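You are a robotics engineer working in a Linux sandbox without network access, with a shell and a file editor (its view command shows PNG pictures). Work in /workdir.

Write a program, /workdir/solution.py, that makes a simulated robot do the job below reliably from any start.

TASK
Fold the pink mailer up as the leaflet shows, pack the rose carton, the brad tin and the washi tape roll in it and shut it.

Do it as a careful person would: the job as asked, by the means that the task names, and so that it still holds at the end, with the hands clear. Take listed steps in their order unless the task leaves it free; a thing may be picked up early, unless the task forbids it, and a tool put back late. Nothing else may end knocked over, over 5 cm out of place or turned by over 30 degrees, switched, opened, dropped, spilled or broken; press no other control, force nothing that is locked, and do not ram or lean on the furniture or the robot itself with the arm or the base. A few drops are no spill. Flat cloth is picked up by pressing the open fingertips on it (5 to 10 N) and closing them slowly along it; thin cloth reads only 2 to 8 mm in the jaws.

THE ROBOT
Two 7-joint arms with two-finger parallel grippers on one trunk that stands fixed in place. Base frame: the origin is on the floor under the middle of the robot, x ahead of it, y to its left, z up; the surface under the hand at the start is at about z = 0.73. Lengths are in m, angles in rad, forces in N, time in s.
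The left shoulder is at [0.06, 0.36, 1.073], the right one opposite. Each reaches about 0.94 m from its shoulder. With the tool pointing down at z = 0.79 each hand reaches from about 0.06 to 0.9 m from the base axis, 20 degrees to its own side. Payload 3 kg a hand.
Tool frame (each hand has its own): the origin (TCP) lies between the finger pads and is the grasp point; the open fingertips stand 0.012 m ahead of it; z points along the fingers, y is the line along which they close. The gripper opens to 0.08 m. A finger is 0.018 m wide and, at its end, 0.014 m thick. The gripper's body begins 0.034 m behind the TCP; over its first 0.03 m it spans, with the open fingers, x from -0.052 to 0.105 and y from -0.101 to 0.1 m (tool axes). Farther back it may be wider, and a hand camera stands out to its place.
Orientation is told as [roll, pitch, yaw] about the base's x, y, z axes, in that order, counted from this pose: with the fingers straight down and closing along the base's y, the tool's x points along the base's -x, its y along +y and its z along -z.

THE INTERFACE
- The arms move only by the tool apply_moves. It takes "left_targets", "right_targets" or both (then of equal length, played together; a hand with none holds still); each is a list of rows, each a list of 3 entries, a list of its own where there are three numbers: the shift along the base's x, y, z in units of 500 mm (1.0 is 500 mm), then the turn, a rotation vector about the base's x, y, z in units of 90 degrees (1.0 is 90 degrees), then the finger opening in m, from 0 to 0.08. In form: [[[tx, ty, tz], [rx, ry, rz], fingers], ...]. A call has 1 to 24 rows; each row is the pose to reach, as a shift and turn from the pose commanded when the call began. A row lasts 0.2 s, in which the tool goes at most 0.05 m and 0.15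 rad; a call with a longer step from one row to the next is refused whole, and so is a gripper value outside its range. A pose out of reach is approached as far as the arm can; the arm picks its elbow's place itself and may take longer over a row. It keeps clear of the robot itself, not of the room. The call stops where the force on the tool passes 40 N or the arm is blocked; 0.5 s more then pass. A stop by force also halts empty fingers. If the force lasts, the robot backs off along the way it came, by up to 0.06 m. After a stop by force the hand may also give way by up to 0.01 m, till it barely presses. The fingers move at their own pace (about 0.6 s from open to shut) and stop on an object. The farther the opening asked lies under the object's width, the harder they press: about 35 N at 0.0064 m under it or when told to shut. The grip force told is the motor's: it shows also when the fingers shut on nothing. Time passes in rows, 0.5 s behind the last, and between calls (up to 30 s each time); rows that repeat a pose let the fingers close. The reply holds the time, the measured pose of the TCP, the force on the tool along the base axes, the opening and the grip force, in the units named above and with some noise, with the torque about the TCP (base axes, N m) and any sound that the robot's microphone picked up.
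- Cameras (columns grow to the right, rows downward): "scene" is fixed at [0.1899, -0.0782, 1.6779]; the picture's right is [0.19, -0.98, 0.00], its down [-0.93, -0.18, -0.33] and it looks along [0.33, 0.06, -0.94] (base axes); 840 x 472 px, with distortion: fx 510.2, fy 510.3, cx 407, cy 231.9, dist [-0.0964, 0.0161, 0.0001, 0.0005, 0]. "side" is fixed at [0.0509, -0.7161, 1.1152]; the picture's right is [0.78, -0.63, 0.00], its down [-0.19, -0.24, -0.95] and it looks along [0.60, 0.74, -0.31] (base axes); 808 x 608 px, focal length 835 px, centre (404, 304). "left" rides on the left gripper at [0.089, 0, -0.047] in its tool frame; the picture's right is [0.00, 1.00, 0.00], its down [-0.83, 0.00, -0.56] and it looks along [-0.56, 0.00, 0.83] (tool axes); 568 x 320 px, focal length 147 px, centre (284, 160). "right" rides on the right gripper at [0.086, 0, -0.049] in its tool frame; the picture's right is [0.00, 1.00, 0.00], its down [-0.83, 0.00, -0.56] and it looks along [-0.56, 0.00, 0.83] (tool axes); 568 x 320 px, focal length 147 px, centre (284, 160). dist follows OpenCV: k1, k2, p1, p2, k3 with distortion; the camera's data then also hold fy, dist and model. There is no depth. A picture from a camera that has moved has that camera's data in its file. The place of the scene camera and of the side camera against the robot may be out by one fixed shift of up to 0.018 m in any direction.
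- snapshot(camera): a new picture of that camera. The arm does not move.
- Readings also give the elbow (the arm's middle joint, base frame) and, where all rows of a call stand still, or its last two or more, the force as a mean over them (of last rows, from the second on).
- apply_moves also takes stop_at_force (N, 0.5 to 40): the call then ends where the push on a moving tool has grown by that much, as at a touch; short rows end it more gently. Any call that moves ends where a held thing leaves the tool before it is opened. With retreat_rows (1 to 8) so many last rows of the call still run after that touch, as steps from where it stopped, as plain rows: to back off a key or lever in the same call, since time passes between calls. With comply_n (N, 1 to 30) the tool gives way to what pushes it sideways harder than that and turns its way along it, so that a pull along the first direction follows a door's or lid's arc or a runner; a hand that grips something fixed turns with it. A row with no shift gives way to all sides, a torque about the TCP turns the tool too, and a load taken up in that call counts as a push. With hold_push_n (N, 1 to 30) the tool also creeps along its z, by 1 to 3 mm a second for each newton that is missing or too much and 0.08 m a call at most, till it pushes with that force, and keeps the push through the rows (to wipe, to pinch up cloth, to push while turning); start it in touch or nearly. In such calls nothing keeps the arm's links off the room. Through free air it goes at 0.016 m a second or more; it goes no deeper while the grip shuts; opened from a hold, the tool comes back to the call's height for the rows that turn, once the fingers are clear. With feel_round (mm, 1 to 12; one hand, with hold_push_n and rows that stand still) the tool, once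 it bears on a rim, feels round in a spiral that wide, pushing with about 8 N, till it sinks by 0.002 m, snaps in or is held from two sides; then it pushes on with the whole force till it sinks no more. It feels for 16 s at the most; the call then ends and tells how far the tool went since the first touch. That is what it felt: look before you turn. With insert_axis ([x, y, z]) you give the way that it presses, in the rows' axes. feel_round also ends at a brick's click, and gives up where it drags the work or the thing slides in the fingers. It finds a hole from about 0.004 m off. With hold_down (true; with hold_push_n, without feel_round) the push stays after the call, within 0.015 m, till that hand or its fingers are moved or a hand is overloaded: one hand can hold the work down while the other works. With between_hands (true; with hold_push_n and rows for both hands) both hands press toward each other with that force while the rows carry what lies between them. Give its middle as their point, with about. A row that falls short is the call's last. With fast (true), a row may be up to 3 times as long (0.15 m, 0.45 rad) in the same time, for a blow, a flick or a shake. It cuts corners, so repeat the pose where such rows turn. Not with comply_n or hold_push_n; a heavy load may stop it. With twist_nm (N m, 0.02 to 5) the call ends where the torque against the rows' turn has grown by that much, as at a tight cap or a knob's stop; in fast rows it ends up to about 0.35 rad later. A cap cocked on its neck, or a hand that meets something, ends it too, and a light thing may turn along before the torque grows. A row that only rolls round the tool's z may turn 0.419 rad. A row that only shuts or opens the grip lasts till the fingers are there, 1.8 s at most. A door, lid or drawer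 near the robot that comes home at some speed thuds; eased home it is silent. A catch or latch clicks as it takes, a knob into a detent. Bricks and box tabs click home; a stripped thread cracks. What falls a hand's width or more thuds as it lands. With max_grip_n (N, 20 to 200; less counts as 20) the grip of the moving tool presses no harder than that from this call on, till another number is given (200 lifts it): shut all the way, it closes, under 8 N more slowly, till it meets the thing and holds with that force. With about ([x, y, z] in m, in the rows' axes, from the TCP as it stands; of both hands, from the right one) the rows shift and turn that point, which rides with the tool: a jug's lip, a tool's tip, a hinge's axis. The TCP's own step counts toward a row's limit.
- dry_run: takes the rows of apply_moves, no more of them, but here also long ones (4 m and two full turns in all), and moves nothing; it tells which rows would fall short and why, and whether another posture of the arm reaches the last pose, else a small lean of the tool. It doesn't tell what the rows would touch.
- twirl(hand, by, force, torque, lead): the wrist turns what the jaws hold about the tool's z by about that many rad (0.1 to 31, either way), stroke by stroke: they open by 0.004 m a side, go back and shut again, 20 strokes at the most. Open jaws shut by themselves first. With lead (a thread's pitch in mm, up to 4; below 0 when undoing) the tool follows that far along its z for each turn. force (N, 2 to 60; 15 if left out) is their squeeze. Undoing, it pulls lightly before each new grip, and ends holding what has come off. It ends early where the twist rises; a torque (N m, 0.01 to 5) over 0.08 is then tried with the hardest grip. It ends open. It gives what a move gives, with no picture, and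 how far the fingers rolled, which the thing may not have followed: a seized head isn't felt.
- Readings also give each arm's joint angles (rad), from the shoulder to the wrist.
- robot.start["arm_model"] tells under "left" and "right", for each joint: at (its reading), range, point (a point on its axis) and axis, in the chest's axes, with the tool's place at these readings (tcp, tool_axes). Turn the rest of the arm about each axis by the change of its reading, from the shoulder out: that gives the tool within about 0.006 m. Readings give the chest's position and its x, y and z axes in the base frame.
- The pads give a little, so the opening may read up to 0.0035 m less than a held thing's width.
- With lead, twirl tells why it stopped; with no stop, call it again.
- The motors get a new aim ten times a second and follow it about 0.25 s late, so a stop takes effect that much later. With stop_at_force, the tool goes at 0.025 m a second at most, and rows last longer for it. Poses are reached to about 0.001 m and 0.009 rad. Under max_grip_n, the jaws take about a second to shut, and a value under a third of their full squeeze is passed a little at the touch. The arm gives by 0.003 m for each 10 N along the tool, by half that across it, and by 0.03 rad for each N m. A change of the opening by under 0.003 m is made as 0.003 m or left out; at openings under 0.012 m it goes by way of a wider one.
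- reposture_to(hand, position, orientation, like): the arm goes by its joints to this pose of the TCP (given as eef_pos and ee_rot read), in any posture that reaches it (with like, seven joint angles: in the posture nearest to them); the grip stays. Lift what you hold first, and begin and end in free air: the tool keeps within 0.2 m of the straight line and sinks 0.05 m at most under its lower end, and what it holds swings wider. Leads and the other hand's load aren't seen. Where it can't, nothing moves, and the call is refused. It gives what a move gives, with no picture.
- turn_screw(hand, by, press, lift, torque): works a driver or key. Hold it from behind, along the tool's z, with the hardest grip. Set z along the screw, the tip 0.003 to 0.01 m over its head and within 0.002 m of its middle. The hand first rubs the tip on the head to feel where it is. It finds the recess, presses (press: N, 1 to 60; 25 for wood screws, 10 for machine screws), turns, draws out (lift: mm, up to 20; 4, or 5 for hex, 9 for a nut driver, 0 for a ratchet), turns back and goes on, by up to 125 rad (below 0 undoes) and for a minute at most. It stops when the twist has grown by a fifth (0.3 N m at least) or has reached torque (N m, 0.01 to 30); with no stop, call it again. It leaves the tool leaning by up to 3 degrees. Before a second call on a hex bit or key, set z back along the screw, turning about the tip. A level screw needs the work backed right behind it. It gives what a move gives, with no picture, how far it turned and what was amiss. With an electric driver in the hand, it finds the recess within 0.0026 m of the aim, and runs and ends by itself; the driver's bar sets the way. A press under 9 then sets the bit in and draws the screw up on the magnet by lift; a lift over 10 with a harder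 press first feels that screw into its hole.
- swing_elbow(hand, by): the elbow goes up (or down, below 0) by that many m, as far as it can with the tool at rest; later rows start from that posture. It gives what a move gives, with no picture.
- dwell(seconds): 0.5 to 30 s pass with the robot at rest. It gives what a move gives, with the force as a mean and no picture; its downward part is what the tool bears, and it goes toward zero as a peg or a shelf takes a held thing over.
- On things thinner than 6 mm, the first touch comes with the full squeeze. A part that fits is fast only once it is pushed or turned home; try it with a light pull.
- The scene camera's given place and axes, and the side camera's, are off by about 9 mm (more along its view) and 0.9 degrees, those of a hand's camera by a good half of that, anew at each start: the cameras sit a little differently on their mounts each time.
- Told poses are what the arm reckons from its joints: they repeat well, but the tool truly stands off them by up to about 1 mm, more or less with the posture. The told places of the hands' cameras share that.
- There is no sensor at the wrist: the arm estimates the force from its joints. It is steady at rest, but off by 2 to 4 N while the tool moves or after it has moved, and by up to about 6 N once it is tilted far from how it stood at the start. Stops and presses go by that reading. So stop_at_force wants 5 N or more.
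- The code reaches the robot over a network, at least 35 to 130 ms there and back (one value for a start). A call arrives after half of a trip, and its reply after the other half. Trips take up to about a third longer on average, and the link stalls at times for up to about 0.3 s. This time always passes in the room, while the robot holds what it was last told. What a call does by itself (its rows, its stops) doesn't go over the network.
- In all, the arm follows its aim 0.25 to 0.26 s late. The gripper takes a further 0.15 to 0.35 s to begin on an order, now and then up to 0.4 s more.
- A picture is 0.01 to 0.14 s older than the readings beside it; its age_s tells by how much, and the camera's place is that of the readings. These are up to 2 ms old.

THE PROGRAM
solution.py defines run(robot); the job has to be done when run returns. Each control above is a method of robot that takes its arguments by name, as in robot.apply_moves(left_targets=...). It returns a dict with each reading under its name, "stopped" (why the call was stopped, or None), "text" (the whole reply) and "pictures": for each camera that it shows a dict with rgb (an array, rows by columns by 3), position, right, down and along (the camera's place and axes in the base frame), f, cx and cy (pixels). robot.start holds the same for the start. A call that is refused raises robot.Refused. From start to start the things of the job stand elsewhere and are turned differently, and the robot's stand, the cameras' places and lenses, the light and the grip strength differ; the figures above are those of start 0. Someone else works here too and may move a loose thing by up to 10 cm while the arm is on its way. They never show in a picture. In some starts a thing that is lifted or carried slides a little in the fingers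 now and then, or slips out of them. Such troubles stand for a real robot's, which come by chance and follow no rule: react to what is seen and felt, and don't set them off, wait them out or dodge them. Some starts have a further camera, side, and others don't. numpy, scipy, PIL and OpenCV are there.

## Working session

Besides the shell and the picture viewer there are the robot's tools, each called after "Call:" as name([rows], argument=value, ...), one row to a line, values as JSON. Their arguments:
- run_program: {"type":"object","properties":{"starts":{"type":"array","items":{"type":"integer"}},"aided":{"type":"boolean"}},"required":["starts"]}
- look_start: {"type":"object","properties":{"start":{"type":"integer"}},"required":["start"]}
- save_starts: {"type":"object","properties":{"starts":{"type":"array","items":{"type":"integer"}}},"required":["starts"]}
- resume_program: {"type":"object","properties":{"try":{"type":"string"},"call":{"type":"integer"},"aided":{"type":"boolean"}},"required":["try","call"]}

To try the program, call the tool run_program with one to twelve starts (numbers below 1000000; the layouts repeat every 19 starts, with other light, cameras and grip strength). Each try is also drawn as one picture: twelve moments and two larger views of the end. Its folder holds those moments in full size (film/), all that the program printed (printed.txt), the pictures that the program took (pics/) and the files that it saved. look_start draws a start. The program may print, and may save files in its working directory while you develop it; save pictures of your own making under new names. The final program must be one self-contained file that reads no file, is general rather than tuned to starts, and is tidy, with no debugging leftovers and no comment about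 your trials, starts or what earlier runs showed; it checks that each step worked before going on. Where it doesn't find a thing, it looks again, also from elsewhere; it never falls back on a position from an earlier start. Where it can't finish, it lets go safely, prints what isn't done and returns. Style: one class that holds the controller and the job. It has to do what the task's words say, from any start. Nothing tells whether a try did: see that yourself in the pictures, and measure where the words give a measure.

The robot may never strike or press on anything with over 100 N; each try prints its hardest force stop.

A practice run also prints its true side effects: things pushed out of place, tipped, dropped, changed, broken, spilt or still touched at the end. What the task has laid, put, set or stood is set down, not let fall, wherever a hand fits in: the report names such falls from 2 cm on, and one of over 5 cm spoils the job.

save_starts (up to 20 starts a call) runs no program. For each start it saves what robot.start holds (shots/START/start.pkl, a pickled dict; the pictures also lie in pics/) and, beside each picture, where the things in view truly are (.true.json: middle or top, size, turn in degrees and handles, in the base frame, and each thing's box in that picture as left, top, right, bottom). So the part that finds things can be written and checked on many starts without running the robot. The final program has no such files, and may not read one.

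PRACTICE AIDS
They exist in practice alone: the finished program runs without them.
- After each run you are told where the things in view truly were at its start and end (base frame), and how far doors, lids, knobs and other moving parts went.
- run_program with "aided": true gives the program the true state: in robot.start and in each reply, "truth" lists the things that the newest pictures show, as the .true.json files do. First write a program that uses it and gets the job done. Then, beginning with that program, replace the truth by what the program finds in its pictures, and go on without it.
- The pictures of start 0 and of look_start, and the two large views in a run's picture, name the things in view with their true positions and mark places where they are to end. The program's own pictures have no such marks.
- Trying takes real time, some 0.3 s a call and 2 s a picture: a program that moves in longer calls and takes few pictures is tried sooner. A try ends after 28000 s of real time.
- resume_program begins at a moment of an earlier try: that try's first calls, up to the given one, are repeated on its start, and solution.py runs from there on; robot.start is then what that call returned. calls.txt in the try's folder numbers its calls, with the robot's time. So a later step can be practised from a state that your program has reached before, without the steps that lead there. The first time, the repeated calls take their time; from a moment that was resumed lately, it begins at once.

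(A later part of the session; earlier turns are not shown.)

View /workdir/runs/068_start36/film.png

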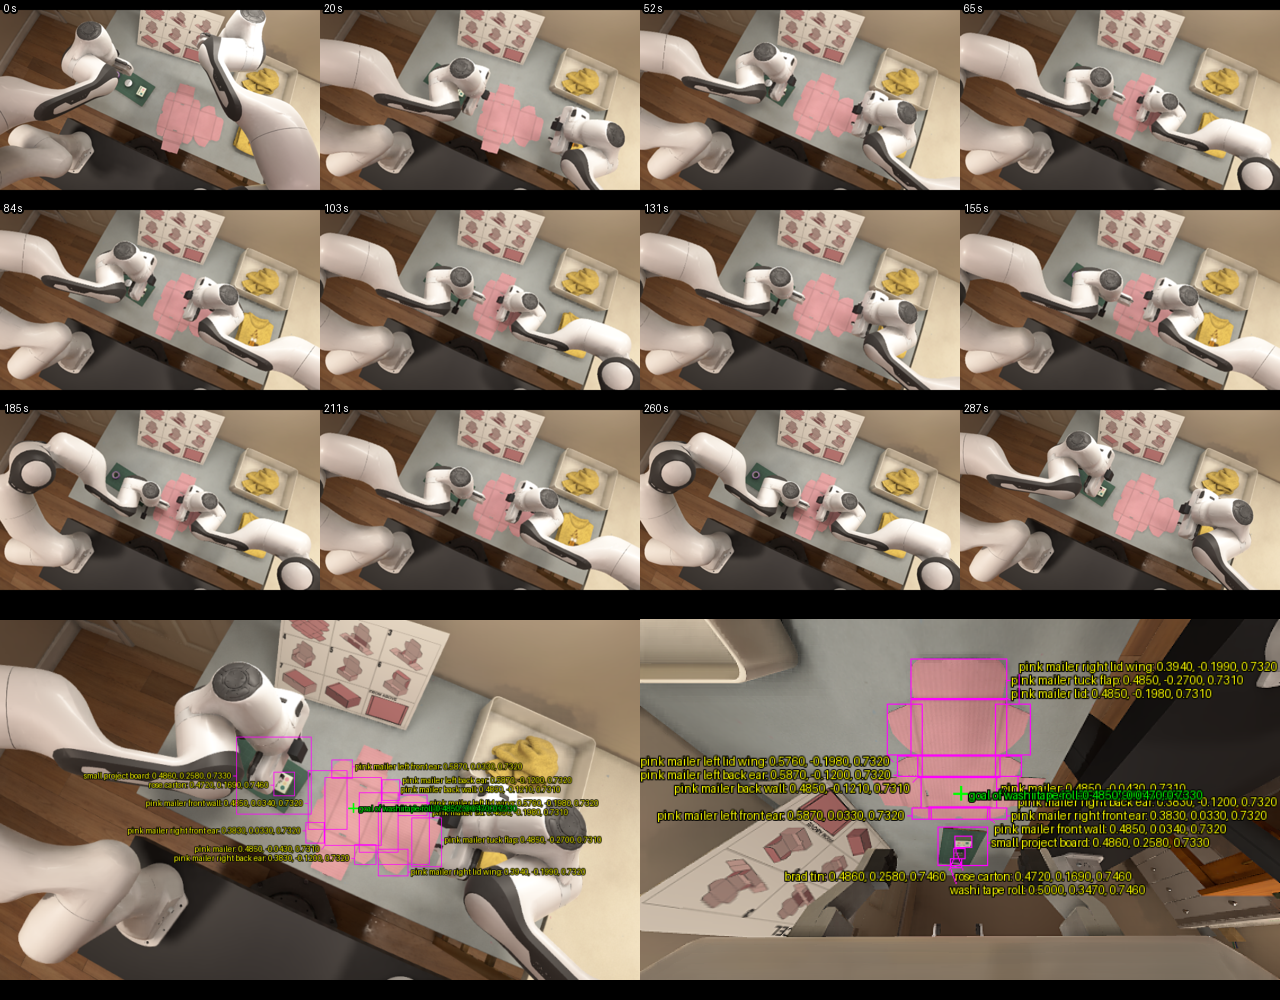

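Call:
run_program(starts=[28,32,34,27,37,21], aided=true)

```text
start 28: the program ran to its end; ended at 167 s after 125 calls; force stops 1, the hardest at 40 N; side effects: none; picture: runs/069_start28/film.png
truly, at the start (base frame, m): pink mailer middle [0.523, -0.247, 0.731], turned -114.0 degrees; rose carton middle [0.543, 0.024, 0.746], turned -174.0 degrees; pink mailer inside top [0.527, -0.249, 0.733], turned -114.0 degrees; brad tin middle [0.544, 0.114, 0.746], turned 180.0 degrees; washi tape roll middle [0.544, 0.204, 0.746], turned 180.0 degrees; pink mailer back wall middle [0.595, -0.279, 0.731], turned to -0.0 degrees (shut 90.0, open 0.0); pink mailer front wall middle [0.452, -0.215, 0.731], turned to 0.0 degrees (shut 90.0, open 0.0); pink mailer right outer wall middle [0.478, -0.347, 0.731], turned to -0.0 degrees (shut 90.0, open 0.0); pink mailer left outer wall middle [0.568, -0.147, 0.731], turned to -0.0 degrees (shut 90.0, open 0.0); pink mailer right back ear middle [0.551, -0.372, 0.731], turned to 0.0 degrees (shut 90.0, open 0.0); pink mailer left back ear middle [0.635, -0.185, 0.731], turned to 0.0 degrees (shut 90.0, open 0.0); pink mailer right front ear middle [0.412, -0.309, 0.731], turned to -0.0 degrees (shut 90.0, open 0.0); pink mailer right wall top middle [0.466, -0.375, 0.731], turned to -0.0 degrees (shut 90.0, open 0.0); pink mailer left front ear middle [0.495, -0.122, 0.731], turned to -0.0 degrees (shut 90.0, open 0.0); pink mailer lid middle [0.664, -0.31, 0.731], turned to -0.0 degrees (shut 90.0, open 0.0); pink mailer left wall top middle [0.58, -0.119, 0.731], turned to -0.0 degrees (shut 90.0, open 0.0)
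truly, at the end (base frame, m): pink mailer middle [0.486, -0.222, 0.732], turned -179.0 degrees; rose carton middle [0.543, 0.024, 0.746], turned -174.0 degrees; pink mailer inside top [0.486, -0.226, 0.733], turned -179.0 degrees; brad tin middle [0.544, 0.114, 0.746], turned 180.0 degrees; washi tape roll middle [0.544, 0.204, 0.746], turned 180.0 degrees; pink mailer lid middle [0.488, -0.376, 0.732], turned to 0.0 degrees (shut 90.0, open 0.0); pink mailer tuck flap middle [0.489, -0.449, 0.732], turned to -0.0 degrees (shut 90.0, open 0.0); pink mailer front wall middle [0.485, -0.164, 0.757], turned to 76.6 degrees (shut 90.0, open 0.0); pink mailer right lid wing middle [0.397, -0.378, 0.732], turned to 0.1 degrees (shut 90.0, open 0.0); pink mailer left lid wing middle [0.579, -0.375, 0.732], turned to 0.1 degrees (shut 90.0, open 0.0); pink mailer back wall middle [0.487, -0.3, 0.732], turned to 0.1 degrees (shut 90.0, open 0.0); pink mailer left front ear middle [0.587, -0.159, 0.755], turned to -10.4 degrees (shut 90.0, open 0.0); pink mailer right front ear middle [0.383, -0.162, 0.755], turned to -10.4 degrees (shut 90.0, open 0.0); pink mailer right back ear middle [0.385, -0.3, 0.732], turned to 0.2 degrees (shut 90.0, open 0.0); pink mailer left back ear middle [0.589, -0.297, 0.732], turned to 0.2 degrees (shut 90.0, open 0.0); small project board middle [0.544, 0.114, 0.733], turned 180.0 degrees
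truly, parts that move: pink mailer back wall turns from 90 (shut) to 0 (open) degrees: -0 at the start, -0 to 0.3 on the way, 0.1 at the end; pink mailer front wall turns from 90 (shut) to 0 (open) degrees: 0 at the start, 0 to 146.6 on the way, 76.6 at the end; pink mailer right outer wall turns from 90 (shut) to 0 (open) degrees: -0 at the start, -0 to 0.2 on the way, 0.1 at the end; pink mailer left outer wall turns from 90 (shut) to 0 (open) degrees: -0 at the start, -0 to 0.1 on the way, 0 at the end; pink mailer right back ear turns from 90 (shut) to 0 (open) degrees: 0 at the start, 0 to 0.2 on the way, 0.2 at the end; pink mailer left back ear turns from 90 (shut) to 0 (open) degrees: 0 at the start, 0 to 0.2 on the way, 0.2 at the end; pink mailer right front ear turns from 90 (shut) to 0 (open) degrees: -0 at the start, -26.3 to -0 on the way, -10.4 at the end; pink mailer right wall top turns from 90 (shut) to 0 (open) degrees: -0 at the start, -0 to 0.1 on the way, 0.1 at the end
dev end

start 32: the program ran to its end; ended at 116 s after 80 calls; force stops 0; side effects: none; picture: runs/069_start32/film.png
truly, at the start (base frame, m): pink mailer middle [0.475, -0.059, 0.731], turned -173.0 degrees; rose carton middle [0.489, 0.405, 0.746], turned -5.0 degrees; pink mailer inside top [0.476, -0.063, 0.733], turned -173.0 degrees; brad tin middle [0.471, 0.317, 0.746], turned -11.0 degrees; washi tape roll middle [0.454, 0.229, 0.746], turned -11.0 degrees; pink mailer front wall middle [0.466, 0.018, 0.731], turned to 0.0 degrees (shut 90.0, open 0.0); pink mailer back wall middle [0.484, -0.137, 0.731], turned to -0.0 degrees (shut 90.0, open 0.0); pink mailer left outer wall middle [0.584, -0.046, 0.731], turned to -0.0 degrees (shut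 90.0, open 0.0); pink mailer left front ear middle [0.568, 0.029, 0.731], turned to -0.0 degrees (shut 90.0, open 0.0); pink mailer right outer wall middle [0.366, -0.072, 0.731], turned to -0.0 degrees (shut 90.0, open 0.0); pink mailer right front ear middle [0.365, 0.005, 0.731], turned to -0.0 degrees (shut 90.0, open 0.0); pink mailer left wall top middle [0.614, -0.043, 0.731], turned to -0.0 degrees (shut 90.0, open 0.0); pink mailer left back ear middle [0.586, -0.123, 0.731], turned to 0.0 degrees (shut 90.0, open 0.0); pink mailer right back ear middle [0.383, -0.147, 0.731], turned to 0.0 degrees (shut 90.0, open 0.0); pink mailer right wall top middle [0.336, -0.076, 0.731], turned to -0.0 degrees (shut 90.0, open 0.0); pink mailer left inner wall middle [0.643, -0.039, 0.731], turned to -0.0 degrees (shut 90.0, open 0.0)
truly, at the end (base frame, m): pink mailer middle [0.481, -0.038, 0.732], turned -180.0 degrees; rose carton middle [0.489, 0.405, 0.746], turned -5.0 degrees; pink mailer inside top [0.481, -0.042, 0.733], turned -180.0 degrees; brad tin middle [0.471, 0.317, 0.746], turned -11.0 degrees; washi tape roll middle [0.454, 0.229, 0.746], turned -11.0 degrees; pink mailer lid middle [0.482, -0.192, 0.732], turned to -0.1 degrees (shut 90.0, open 0.0); pink mailer tuck flap middle [0.483, -0.265, 0.732], turned to -0.0 degrees (shut 90.0, open 0.0); pink mailer front wall middle [0.481, 0.019, 0.757], turned to 77.0 degrees (shut 90.0, open 0.0); pink mailer right lid wing middle [0.391, -0.194, 0.732], turned to 0.0 degrees (shut 90.0, open 0.0); pink mailer left lid wing middle [0.573, -0.192, 0.732], turned to 0.0 degrees (shut 90.0, open 0.0); pink mailer back wall middle [0.482, -0.116, 0.732], turned to 0.0 degrees (shut 90.0, open 0.0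); pink mailer left front ear middle [0.582, 0.025, 0.755], turned to -12.2 degrees (shut 90.0, open 0.0); pink mailer right front ear middle [0.379, 0.023, 0.755], turned to -12.2 degrees (shut 90.0, open 0.0); pink mailer right back ear middle [0.379, -0.115, 0.732], turned to 0.7 degrees (shut 90.0, open 0.0); pink mailer left back ear middle [0.584, -0.114, 0.732], turned to 0.6 degrees (shut 90.0, open 0.0); small project board middle [0.471, 0.317, 0.733], turned -11.0 degrees
truly, parts that move: pink mailer front wall turns from 90 (shut) to 0 (open) degrees: 0 at the start, 0 to 147.1 on the way, 77 at the end; pink mailer back wall turns from 90 (shut) to 0 (open) degrees: -0 at the start, -0 to 0.2 on the way, 0 at the end; pink mailer left outer wall turns from 90 (shut) to 0 (open) degrees: -0 at the start, -0 to -0 on the way, 0 at the end; pink mailer left front ear turns from 90 (shut) to 0 (open) degrees: -0 at the start, -27.9 to -0 on the way, -12.2 at the end; pink mailer right outer wall turns from 90 (shut) to 0 (open) degrees: -0 at the start, -0 to -0 on the way, -0 at the end; pink mailer right front ear turns from 90 (shut) to 0 (open) degrees: -0 at the start, -27.9 to -0 on the way, -12.2 at the end; pink mailer left wall top turns from 90 (shut) to 0 (open) degrees: -0 at the start, -0 to -0 on the way, 0 at the end; pink mailer left back ear turns from 90 (shut) to 0 (open) degrees: 0 at the start, 0 to 0.6 on the way, 0.6 at the end
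dev end

start 34: the program ran to its end; ended at 168 s after 123 calls; force stops 1, the hardest at 40 N; side effects: none; picture: runs/069_start34/film.png
truly, at the start (base frame, m): pink mailer middle [0.501, -0.248, 0.731], turned -101.0 degrees; rose carton middle [0.662, 0.045, 0.746], turned -142.0 degrees; pink mailer inside top [0.505, -0.249, 0.733], turned -101.0 degrees; brad tin middle [0.615, 0.121, 0.746], turned -148.0 degrees; washi tape roll middle [0.567, 0.198, 0.746], turned -148.0 degrees; pink mailer back wall middle [0.578, -0.263, 0.731], turned to -0.0 degrees (shut 90.0, open 0.0); pink mailer front wall middle [0.425, -0.233, 0.731], turned to 0.0 degrees (shut 90.0, open 0.0); pink mailer right outer wall middle [0.479, -0.356, 0.731], turned to -0.0 degrees (shut 90.0, open 0.0); pink mailer right back ear middle [0.556, -0.363, 0.731], turned to 0.0 degrees (shut 90.0, open 0.0); small project board middle [0.615, 0.121, 0.733], turned -148.0 degrees; pink mailer left outer wall middle [0.523, -0.14, 0.731], turned to -0.0 degrees (shut 90.0, open 0.0); pink mailer left back ear middle [0.596, -0.163, 0.731], turned to 0.0 degrees (shut 90.0, open 0.0); pink mailer right wall top middle [0.473, -0.385, 0.731], turned to -0.0 degrees (shut 90.0, open 0.0); pink mailer right front ear middle [0.406, -0.333, 0.731], turned to -0.0 degrees (shut 90.0, open 0.0); pink mailer lid middle [0.652, -0.278, 0.731], turned to -0.0 degrees (shut 90.0, open 0.0); pink mailer left front ear middle [0.446, -0.133, 0.731], turned to -0.0 degrees (shut 90.0, open 0.0)
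truly, at the end (base frame, m): pink mailer middle [0.485, -0.213, 0.732], turned -179.0 degrees; rose carton middle [0.662, 0.045, 0.746], turned -142.0 degrees; pink mailer inside top [0.485, -0.217, 0.733], turned -179.0 degrees; brad tin middle [0.615, 0.121, 0.746], turned -148.0 degrees; washi tape roll middle [0.567, 0.198, 0.746], turned -148.0 degrees; pink mailer lid middle [0.486, -0.368, 0.732], turned to 0.1 degrees (shut 90.0, open 0.0); pink mailer tuck flap middle [0.487, -0.44, 0.732], turned to -0.0 degrees (shut 90.0, open 0.0); pink mailer front wall middle [0.484, -0.156, 0.757], turned to 76.4 degrees (shut 90.0, open 0.0); pink mailer right lid wing middle [0.395, -0.369, 0.732], turned to 0.1 degrees (shut 90.0, open 0.0); pink mailer left lid wing middle [0.577, -0.368, 0.732], turned to 0.1 degrees (shut 90.0, open 0.0); pink mailer back wall middle [0.485, -0.292, 0.732], turned to 0.0 degrees (shut 90.0, open 0.0); pink mailer left front ear middle [0.586, -0.151, 0.755], turned to -10.0 degrees (shut 90.0, open 0.0); pink mailer right front ear middle [0.382, -0.153, 0.755], turned to -10.0 degrees (shut 90.0, open 0.0); pink mailer right back ear middle [0.383, -0.291, 0.732], turned to 0.2 degrees (shut 90.0, open 0.0); pink mailer left back ear middle [0.588, -0.289, 0.732], turned to 0.1 degrees (shut 90.0, open 0.0); small project board middle [0.615, 0.121, 0.733], turned -148.0 degrees
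truly, parts that move: pink mailer back wall turns from 90 (shut) to 0 (open) degrees: -0 at the start, -0.1 to 0.3 on the way, 0 at the end; pink mailer front wall turns from 90 (shut) to 0 (open) degrees: 0 at the start, -0.1 to 145.9 on the way, 76.4 at the end; pink mailer right outer wall turns from 90 (shut) to 0 (open) degrees: -0 at the start, -0 to -0 on the way, -0 at the end; pink mailer right back ear turns from 90 (shut) to 0 (open) degrees: 0 at the start, 0 to 0.3 on the way, 0.2 at the end; pink mailer left outer wall turns from 90 (shut) to 0 (open) degrees: -0 at the start, -0 to 0.3 on the way, 0 at the end; pink mailer left back ear turns from 90 (shut) to 0 (open) degrees: 0 at the start, 0 to 0.1 on the way, 0.1 at the end; pink mailer right wall top turns from 90 (shut) to 0 (open) degrees: -0 at the start, -0 to 0.1 on the way, 0.1 at the end; pink mailer right front ear turns from 90 (shut) to 0 (open) degrees: -0 at the start, -24.1 to 0.1 on the way, -10 at the end
dev end

start 27: the program ran to its end; ended at 145 s after 99 calls; force stops 0; side effects: none; picture: runs/069_start27/film.png
truly, at the start (base frame, m): pink mailer middle [0.42, -0.229, 0.731], turned -39.0 degrees; rose carton middle [0.389, 0.141, 0.746], turned 92.0 degrees; pink mailer inside top [0.422, -0.226, 0.733], turned -39.0 degrees; brad tin middle [0.479, 0.134, 0.746], turned 86.0 degrees; washi tape roll middle [0.568, 0.127, 0.746], turned 86.0 degrees; small project board middle [0.479, 0.134, 0.733], turned 86.0 degrees; pink mailer right outer wall middle [0.506, -0.298, 0.731], turned to -0.0 degrees (shut 90.0, open 0.0); pink mailer right wall top middle [0.529, -0.317, 0.731], turned to -0.0 degrees (shut 90.0, open 0.0); pink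 mailer right inner wall middle [0.551, -0.335, 0.731], turned to -0.0 degrees (shut 90.0, open 0.0); pink mailer right front ear middle [0.452, -0.353, 0.731], turned to -0.0 degrees (shut 90.0, open 0.0); pink mailer right back ear middle [0.548, -0.234, 0.731], turned to 0.0 degrees (shut 90.0, open 0.0); pink mailer front wall middle [0.371, -0.29, 0.731], turned to 0.0 degrees (shut 90.0, open 0.0); pink mailer back wall middle [0.469, -0.169, 0.731], turned to -0.0 degrees (shut 90.0, open 0.0); pink mailer tuck flap middle [0.562, -0.053, 0.731], turned to -0.0 degrees (shut 90.0, open 0.0); pink mailer right lid wing middle [0.588, -0.166, 0.731], turned to 0.0 degrees (shut 90.0, open 0.0); pink mailer left lid wing middle [0.446, -0.051, 0.731], turned to 0.0 degrees (shut 90.0, open 0.0)
truly, at the end (base frame, m): pink mailer middle [0.486, -0.129, 0.732], turned 180.0 degrees; rose carton middle [0.389, 0.141, 0.746], turned 92.0 degrees; pink mailer inside top [0.486, -0.133, 0.733], turned 180.0 degrees; brad tin middle [0.479, 0.134, 0.746], turned 86.0 degrees; washi tape roll middle [0.568, 0.127, 0.746], turned 86.0 degrees; pink mailer lid middle [0.485, -0.284, 0.732], turned to -0.0 degrees (shut 90.0, open 0.0); pink mailer tuck flap middle [0.485, -0.356, 0.732], turned to -0.0 degrees (shut 90.0, open 0.0); pink mailer front wall middle [0.486, -0.072, 0.757], turned to 76.5 degrees (shut 90.0, open 0.0); small project board middle [0.479, 0.134, 0.733], turned 86.0 degrees; pink mailer right lid wing middle [0.394, -0.284, 0.732], turned to 0.1 degrees (shut 90.0, open 0.0); pink mailer left lid wing middle [0.576, -0.285, 0.732], turned to 0.1 degrees (shut 90.0, open 0.0); pink mailer back wall middle [0.486, -0.207, 0.732], turned to 0.1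 degrees (shut 90.0, open 0.0); pink mailer right front ear middle [0.384, -0.068, 0.755], turned to -10.5 degrees (shut 90.0, open 0.0); pink mailer left front ear middle [0.588, -0.068, 0.755], turned to -10.5 degrees (shut 90.0, open 0.0); pink mailer right back ear middle [0.383, -0.205, 0.732], turned to 0.3 degrees (shut 90.0, open 0.0); pink mailer left back ear middle [0.588, -0.206, 0.732], turned to 0.1 degrees (shut 90.0, open 0.0)
truly, parts that move: pink mailer right outer wall turns from 90 (shut) to 0 (open) degrees: -0 at the start, -0.1 to 0.2 on the way, 0 at the end; pink mailer right wall top turns from 90 (shut) to 0 (open) degrees: -0 at the start, -0 to 0.1 on the way, 0.1 at the end; pink mailer right inner wall turns from 90 (shut) to 0 (open) degrees: -0 at the start, -0 to -0 on the way, 0 at the end; pink mailer right front ear turns from 90 (shut) to 0 (open) degrees: -0 at the start, -26.2 to 0.1 on the way, -10.5 at the end; pink mailer right back ear turns from 90 (shut) to 0 (open) degrees: 0 at the start, 0 to 0.5 on the way, 0.3 at the end; pink mailer front wall turns from 90 (shut) to 0 (open) degrees: 0 at the start, 0 to 146.5 on the way, 76.5 at the end; pink mailer back wall turns from 90 (shut) to 0 (open) degrees: -0 at the start, -0 to 0.3 on the way, 0.1 at the end; pink mailer tuck flap turns from 90 (shut) to 0 (open) degrees: -0 at the start, -0 to -0 on the way, -0 at the end
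dev end

start 37: the program ran to its end; ended at 131 s after 98 calls; force stops 0; side effects: none; picture: runs/069_start37/film.png
truly, at the start (base frame, m): pink mailer middle [0.526, -0.192, 0.731], turned -74.0 degrees; rose carton middle [0.469, 0.194, 0.746], turned 71.0 degrees; pink mailer inside top [0.53, -0.191, 0.733], turned -74.0 degrees; brad tin middle [0.551, 0.156, 0.746], turned 65.0 degrees; washi tape roll middle [0.632, 0.118, 0.746], turned 65.0 degrees; small project board middle [0.551, 0.156, 0.733], turned 65.0 degrees; pink mailer front wall middle [0.451, -0.214, 0.731], turned to 0.0 degrees (shut 90.0, open 0.0); pink mailer right outer wall middle [0.556, -0.298, 0.731], turned to -0.0 degrees (shut 90.0, open 0.0); pink mailer back wall middle [0.601, -0.17, 0.731], turned to -0.0 degrees (shut 90.0, open 0.0); pink mailer right front ear middle [0.48, -0.311, 0.731], turned to -0.0 degrees (shut 90.0, open 0.0); pink mailer right wall top middle [0.564, -0.326, 0.731], turned to -0.0 degrees (shut 90.0, open 0.0); pink mailer right back ear middle [0.628, -0.269, 0.731], turned to 0.0 degrees (shut 90.0, open 0.0); pink mailer left outer wall middle [0.495, -0.086, 0.731], turned to -0.0 degrees (shut 90.0, open 0.0); pink mailer left front ear middle [0.424, -0.115, 0.731], turned to -0.0 degrees (shut 90.0, open 0.0); pink mailer right inner wall middle [0.572, -0.354, 0.731], turned to -0.0 degrees (shut 90.0, open 0.0); pink mailer left back ear middle [0.571, -0.073, 0.731], turned to 0.0 degrees (shut 90.0, open 0.0)
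truly, at the end (base frame, m): pink mailer middle [0.485, -0.156, 0.732], turned 180.0 degrees; rose carton middle [0.469, 0.194, 0.746], turned 71.0 degrees; pink mailer inside top [0.485, -0.16, 0.733], turned 180.0 degrees; brad tin middle [0.551, 0.156, 0.746], turned 65.0 degrees; washi tape roll middle [0.632, 0.118, 0.746], turned 65.0 degrees; pink mailer lid middle [0.485, -0.311, 0.732], turned to 0.1 degrees (shut 90.0, open 0.0); pink mailer tuck flap middle [0.484, -0.383, 0.732], turned to -0.0 degrees (shut 90.0, open 0.0); pink mailer front wall middle [0.485, -0.099, 0.757], turned to 76.5 degrees (shut 90.0, open 0.0); pink mailer right lid wing middle [0.393, -0.311, 0.732], turned to 0.2 degrees (shut 90.0, open 0.0); pink mailer left lid wing middle [0.576, -0.312, 0.732], turned to 0.1 degrees (shut 90.0, open 0.0); pink mailer back wall middle [0.485, -0.235, 0.732], turned to 0.2 degrees (shut 90.0, open 0.0); pink mailer right front ear middle [0.383, -0.095, 0.755], turned to -10.9 degrees (shut 90.0, open 0.0); pink mailer left front ear middle [0.587, -0.095, 0.755], turned to -10.9 degrees (shut 90.0, open 0.0); pink mailer right back ear middle [0.383, -0.233, 0.732], turned to 0.1 degrees (shut 90.0, open 0.0); pink mailer left back ear middle [0.587, -0.233, 0.732], turned to 0.1 degrees (shut 90.0, open 0.0); small project board middle [0.551, 0.156, 0.733], turned 65.0 degrees
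truly, parts that move: pink mailer front wall turns from 90 (shut) to 0 (open) degrees: 0 at the start, 0 to 146.7 on the way, 76.5 at the end; pink mailer right outer wall turns from 90 (shut) to 0 (open) degrees: -0 at the start, -0 to 0.3 on the way, 0.1 at the end; pink mailer back wall turns from 90 (shut) to 0 (open) degrees: -0 at the start, -0.1 to 0.3 on the way, 0.2 at the end; pink mailer right front ear turns from 90 (shut) to 0 (open) degrees: -0 at the start, -26.8 to -0 on the way, -10.9 at the end; pink mailer right wall top turns from 90 (shut) to 0 (open) degrees: -0 at the start, -0 to 0.1 on the way, 0.1 at the end; pink mailer right back ear turns from 90 (shut) to 0 (open) degrees: 0 at the start, 0 to 0.3 on the way, 0.1 at the end; pink mailer left outer wall turns from 90 (shut) to 0 (open) degrees: -0 at the start, -0.1 to 0.2 on the way, 0 at the end; pink mailer left front ear turns from 90 (shut) to 0 (open) degrees: -0 at the start, -26.8 to 0.8 on the way, -10.9 at the end
dev end

start 21: the program ran to its end; ended at 133 s after 95 calls; force stops 0; side effects: none; picture: runs/069_start21/film.png
truly, at the start (base frame, m): pink mailer middle [0.393, -0.012, 0.731], turned -97.0 degrees; rose carton middle [0.567, 0.254, 0.746], turned -95.0 degrees; pink mailer inside top [0.397, -0.012, 0.733], turned -97.0 degrees; brad tin middle [0.479, 0.271, 0.746], turned -101.0 degrees; washi tape roll middle [0.39, 0.288, 0.746], turned -101.0 degrees; small project board middle [0.479, 0.271, 0.733], turned -101.0 degrees; pink mailer back wall middle [0.47, -0.022, 0.731], turned to -0.0 degrees (shut 90.0, open 0.0); pink mailer right outer wall middle [0.379, -0.121, 0.731], turned to -0.0 degrees (shut 90.0, open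 0.0); pink mailer front wall middle [0.315, -0.002, 0.731], turned to 0.0 degrees (shut 90.0, open 0.0); pink mailer right back ear middle [0.456, -0.123, 0.731], turned to 0.0 degrees (shut 90.0, open 0.0); pink mailer left inner wall middle [0.414, 0.156, 0.731], turned to -0.0 degrees (shut 90.0, open 0.0); pink mailer right wall top middle [0.375, -0.151, 0.731], turned to -0.0 degrees (shut 90.0, open 0.0); pink mailer right front ear middle [0.304, -0.104, 0.731], turned to -0.0 degrees (shut 90.0, open 0.0); pink mailer left outer wall middle [0.406, 0.097, 0.731], turned to -0.0 degrees (shut 90.0, open 0.0); pink mailer left back ear middle [0.481, 0.08, 0.731], turned to 0.0 degrees (shut 90.0, open 0.0); pink mailer lid middle [0.546, -0.031, 0.731], turned to -0.0 degrees (shut 90.0, open 0.0)
truly, at the end (base frame, m): pink mailer middle [0.455, -0.061, 0.732], turned -180.0 degrees; rose carton middle [0.567, 0.254, 0.746], turned -95.0 degrees; pink mailer inside top [0.455, -0.065, 0.733], turned -180.0 degrees; brad tin middle [0.479, 0.271, 0.746], turned -101.0 degrees; washi tape roll middle [0.39, 0.288, 0.746], turned -101.0 degrees; pink mailer lid middle [0.455, -0.215, 0.732], turned to 0.1 degrees (shut 90.0, open 0.0); pink mailer tuck flap middle [0.455, -0.288, 0.732], turned to -0.0 degrees (shut 90.0, open 0.0); pink mailer front wall middle [0.454, -0.003, 0.757], turned to 76.6 degrees (shut 90.0, open 0.0); pink mailer right lid wing middle [0.364, -0.216, 0.732], turned to 0.2 degrees (shut 90.0, open 0.0); pink mailer left lid wing middle [0.546, -0.216, 0.732], turned to 0.1 degrees (shut 90.0, open 0.0); pink mailer back wall middle [0.455, -0.139, 0.732], turned to 0.3 degrees (shut 90.0, open 0.0); pink mailer left front ear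 middle [0.556, 0.0, 0.755], turned to -10.6 degrees (shut 90.0, open 0.0); pink mailer right front ear middle [0.353, 0.0, 0.755], turned to -10.6 degrees (shut 90.0, open 0.0); pink mailer right back ear middle [0.352, -0.138, 0.732], turned to 0.3 degrees (shut 90.0, open 0.0); pink mailer left back ear middle [0.557, -0.137, 0.732], turned to 0.2 degrees (shut 90.0, open 0.0); small project board middle [0.479, 0.271, 0.733], turned -101.0 degrees
truly, parts that move: pink mailer back wall turns from 90 (shut) to 0 (open) degrees: -0 at the start, -0 to 0.3 on the way, 0.3 at the end; pink mailer right outer wall turns from 90 (shut) to 0 (open) degrees: -0 at the start, -0.1 to 0.2 on the way, 0 at the end; pink mailer front wall turns from 90 (shut) to 0 (open) degrees: 0 at the start, -0.2 to 146.4 on the way, 76.6 at the end; pink mailer right back ear turns from 90 (shut) to 0 (open) degrees: 0 at the start, 0 to 0.3 on the way, 0.3 at the end; pink mailer left inner wall turns from 90 (shut) to 0 (open) degrees: -0 at the start, -0 to -0 on the way, 0 at the end; pink mailer right wall top turns from 90 (shut) to 0 (open) degrees: -0 at the start, -0 to 0.1 on the way, 0.1 at the end; pink mailer right front ear turns from 90 (shut) to 0 (open) degrees: -0 at the start, -25.9 to -0 on the way, -10.6 at the end; pink mailer left outer wall turns from 90 (shut) to 0 (open) degrees: -0 at the start, -0 to 0.3 on the way, 0 at the end
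dev end
```

```bash
cd /workdir; for s in 28 34 32 27; do echo "## $s"; grep "creep\|meet_edge\|STOP\|peek" runs/069_start$s/log.txt | sed 's/  */ /g' | cut -c1-130; done
```

```text
## 28
 #52 meet_edge:803 l z13.1 o29.6 g0 [0 4 0] r z16.9 o79.8 g0 [-4 -2 17]
 #53 creep:276 l z12.7 o29.9 g0 [0 3 0] r z16.9 o79.8 g0 [-4 -3 17]
 #54 creep:276 l z12.9 o29.6 g0 [0 3 0] r z16.9 o79.8 g0 [-4 -2 16]
 #55 creep:276 l z13.1 o29.6 g0 [ 0 3 -1] r z16.9 o79.8 g0 [-4 -2 16]
 #56 creep:276 l z12.8 o29.4 g0 [0 5 1] r z16.9 o79.8 g0 [-4 -2 16]
 #57 creep:276 l z12.7 o29.4 g0 [0 5 1] r z16.9 o79.8 g0 [-4 -2 16]
 #58 creep:276 l z12.8 o29.4 g0 [0 5 0] r z16.9 o79.8 g0 [-4 -2 17]
 #59 creep:276 l z12.8 o29.1 g0 [0 7 1] r z16.9 o79.8 g0 [-4 -2 16]
 #60 creep:276 l z12.8 o29.1 g0 [0 7 1] r z16.9 o79.8 g0 [-4 -2 16]
 #61 creep:276 l z12.9 o28.9 g0 [-1 10 2] r z16.9 o79.8 g0 [-3 -3 16]
 #62 creep:276 l z12.9 o28.9 g0 [-1 10 2] r z16.9 o79.8 g0 [-3 -3 16]
 #63 creep:276 l z12.8 o28.9 g0 [-1 10 2] r z16.9 o79.8 g0 [-3 -3 16]
 #64 creep:276 l z13.0 o28.6 g0 [-3 11 2] r z16.9 o79.8 g0 [-3 -3 16]
 #65 STOP stopped in row 1 (right hand): the force on the tool passed its limit at 40 N (the readings are from after the stop); th
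 #65 creep:276 l z13.1 o29.6 g0 [-1 1 -1] r z17.5 o79.8 g0 [ 0 1 -1]
 peek trouble #68 [ 0. -3.1 0.3] 0 [-1. 1. -1.] [ 0. 1. -1.]
 #98 meet_edge:803 l z13.3 o30.2 g0 [-1 3 -2] r z17.0 o80.1 g0 [-4 0 18]
 #99 creep:276 l z13.5 o30.2 g0 [-1 3 -2] r z17.0 o80.1 g1 [-4 0 18]
 #100 creep:276 l z13.6 o29.9 g0 [ 0 4 -2] r z17.0 o80.1 g0 [-4 0 17]
 #101 creep:276 l z13.6 o29.9 g0 [ 0 6 -2] r z17.0 o80.1 g0 [-4 0 18]
 #102 creep:276 l z13.6 o29.9 g0 [ 0 6 -2] r z17.0 o80.1 g1 [-4 0 18]
 #103 creep:276 l z13.6 o29.4 g0 [ 0 8 -2] r z17.0 o80.1 g0 [-4 0 18]
 #104 creep:276 l z13.6 o29.4 g0 [ 0 8 -2] r z17.0 o80.1 g1 [-4 0 17]
 #105 creep:276 l z13.6 o29.4 g0 [-1 9 -1] r z17.0 o80.1 g0 [-4 0 18]
 #106 creep:276 l z13.6 o29.4 g0 [-1 8 -1] r z17.0 o79.8 g0 [-4 -2 18]
 #107 creep:276 l z13.6 o29.4 g0 [-1 8 -1] r z17.0 o79.8 g1 [-4 -3 17]
 #108 creep:276 l z13.6 o29.1 g0 [-1 10 -1] r z17.0 o79.8 g0 [-4 -3 18]
 #109 creep:276 l z13.6 o29.1 g0 [-1 10 -1] r z17.0 o79.8 g0 [-3 -2 18]
 #110 creep:276 l z13.6 o29.1 g0 [-1 11 -1] r z17.0 o79.8 g0 [-3 -3 18]
## 34
 #52 meet_edge:803 l z12.9 o29.6 g0 [0 1 0] r z16.8 o79.9 g0 [-4 -1 19]
 #53 creep:276 l z13.1 o29.6 g0 [0 1 0] r z16.8 o79.9 g0 [-4 -1 18]
 #54 creep:276 l z13.2 o29.6 g0 [1 0 1] r z16.8 o79.9 g0 [-4 -1 18]
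 #55 creep:276 l z13.1 o29.6 g0 [1 0 1] r z16.8 o79.9 g0 [-4 -1 18]
 #56 creep:276 l z13.5 o29.6 g0 [1 1 1] r z16.8 o79.9 g0 [-4 -1 18]
 #57 creep:276 l z13.4 o29.2 g0 [2 3 1] r z16.8 o79.9 g0 [-4 -1 18]
 #58 creep:276 l z13.5 o29.2 g0 [1 3 1] r z16.8 o79.9 g0 [-4 -2 18]
 #59 creep:276 l z13.5 o29.2 g0 [1 4 1] r z16.8 o79.9 g0 [-4 -1 18]
 #60 creep:276 l z13.3 o29.2 g0 [0 6 2] r z16.8 o79.9 g0 [-4 -2 18]
 #61 creep:276 l z13.3 o29.2 g0 [0 6 2] r z16.8 o79.9 g0 [-4 -2 18]
 #62 creep:276 l z13.3 o28.9 g0 [0 8 4] r z16.8 o79.9 g0 [-3 -2 18]
 #63 STOP stopped in row 1 (right hand): the force on the tool passed its limit at 40 N (the readings are from after the stop); th
 #63 creep:276 l z13.4 o29.6 g0 [0 0 0] r z17.2 o79.9 g0 [0 0 1]
 peek trouble #66 [ 0.9 -3.4 0.4] 0 [ 0. 0. -0.] [ 0. -0. 1.]
 #98 meet_edge:803 l z13.6 o30.3 g0 [ 0 -1 0] r z16.9 o79.9 g0 [-3 -2 21]
 #99 creep:276 l z12.6 o30.3 g0 [ 0 -1 0] r z16.9 o79.9 g0 [-2 -2 21]
 #100 creep:276 l z13.1 o30.3 g0 [ 0 -1 0] r z16.9 o79.9 g0 [-2 -2 21]
 #101 creep:276 l z13.1 o30.3 g0 [ 0 -1 0] r z16.9 o79.9 g0 [-2 -2 21]
 #102 creep:276 l z13.1 o29.9 g0 [1 1 0] r z16.9 o79.9 g0 [-2 -3 21]
 #103 creep:276 l z13.1 o29.9 g0 [1 1 0] r z16.9 o79.9 g0 [-2 -3 21]
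 #104 creep:276 l z13.1 o29.6 g0 [1 1 0] r z16.9 o79.9 g0 [-2 -3 21]
 #105 creep:276 l z13.1 o29.6 g0 [0 4 1] r z16.9 o79.9 g0 [-2 -3 21]
 #106 creep:276 l z13.1 o29.2 g0 [0 4 1] r z16.9 o79.9 g0 [-2 -3 21]
 #107 creep:276 l z13.1 o29.2 g0 [0 4 1] r z16.9 o79.9 g0 [-2 -3 21]
 #108 creep:276 l z13.2 o29.2 g0 [0 7 2] r z16.9 o79.9 g0 [-2 -3 21]
## 32
 #54 meet_edge:803 l z13.6 o30.4 g0 [0 2 0] r z17.1 o80.0 g0 [-3 -6 21]
 #55 creep:276 l z13.9 o30.4 g0 [-1 2 0] r z17.1 o80.0 g0 [-3 -6 21]
 #56 creep:276 l z13.8 o30.4 g0 [1 3 0] r z17.1 o80.0 g0 [-3 -6 21]
 #57 creep:276 l z13.8 o30.1 g0 [-1 4 0] r z17.1 o80.0 g0 [-3 -6 21]
 #58 creep:276 l z13.8 o30.1 g0 [-1 4 0] r z17.1 o80.0 g0 [-3 -6 21]
 #59 creep:276 l z13.8 o29.8 g0 [-1 6 0] r z17.1 o80.0 g0 [-3 -6 21]
 #60 creep:276 l z13.8 o29.8 g0 [-1 5 0] r z17.1 o80.0 g0 [-3 -6 21]
 #61 creep:276 l z14.0 o29.5 g0 [-2 7 0] r z17.1 o80.0 g0 [-3 -6 21]
 #62 creep:276 l z14.0 o29.5 g0 [-2 7 0] r z17.1 o80.0 g0 [-3 -6 21]
 #63 creep:276 l z14.0 o29.1 g0 [-2 9 1] r z17.1 o80.0 g0 [-3 -6 21]
 #64 creep:276 l z14.0 o29.1 g0 [-1 9 1] r z17.1 o80.0 g0 [-3 -6 21]
 #65 creep:276 l z13.9 o28.8 g0 [-3 11 2] r z17.1 o80.0 g0 [-3 -6 21]
## 27
 #74 meet_edge:803 l z12.8 o30.4 g0 [1 0 0] r z16.2 o80.0 g0 [-4 0 20]
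 #75 creep:276 l z12.8 o30.4 g0 [1 0 0] r z16.2 o80.0 g0 [-4 -1 20]
 #76 creep:276 l z13.1 o30.4 g0 [1 1 1] r z16.2 o80.0 g0 [-4 -1 20]
 #77 creep:276 l z12.9 o30.2 g0 [0 2 0] r z16.2 o80.0 g0 [-4 0 20]
 #78 creep:276 l z12.9 o30.4 g0 [1 1 0] r z16.2 o80.0 g0 [-4 0 20]
 #79 creep:276 l z12.9 o30.0 g0 [1 3 0] r z16.2 o80.0 g0 [-4 0 20]
 #80 creep:276 l z12.9 o29.8 g0 [1 4 0] r z16.2 o80.0 g0 [-4 0 20]
 #81 creep:276 l z12.5 o29.8 g0 [1 4 0] r z16.2 o80.0 g0 [-4 0 20]
 #82 creep:276 l z12.5 o29.4 g0 [0 7 1] r z16.2 o80.0 g0 [-4 -1 20]
 #83 creep:276 l z12.5 o29.4 g0 [0 7 2] r z16.2 o80.0 g0 [-4 -1 20]
 #84 creep:276 l z12.5 o29.2 g0 [0 8 2] r z16.2 o80.0 g0 [-4 -1 20]
```

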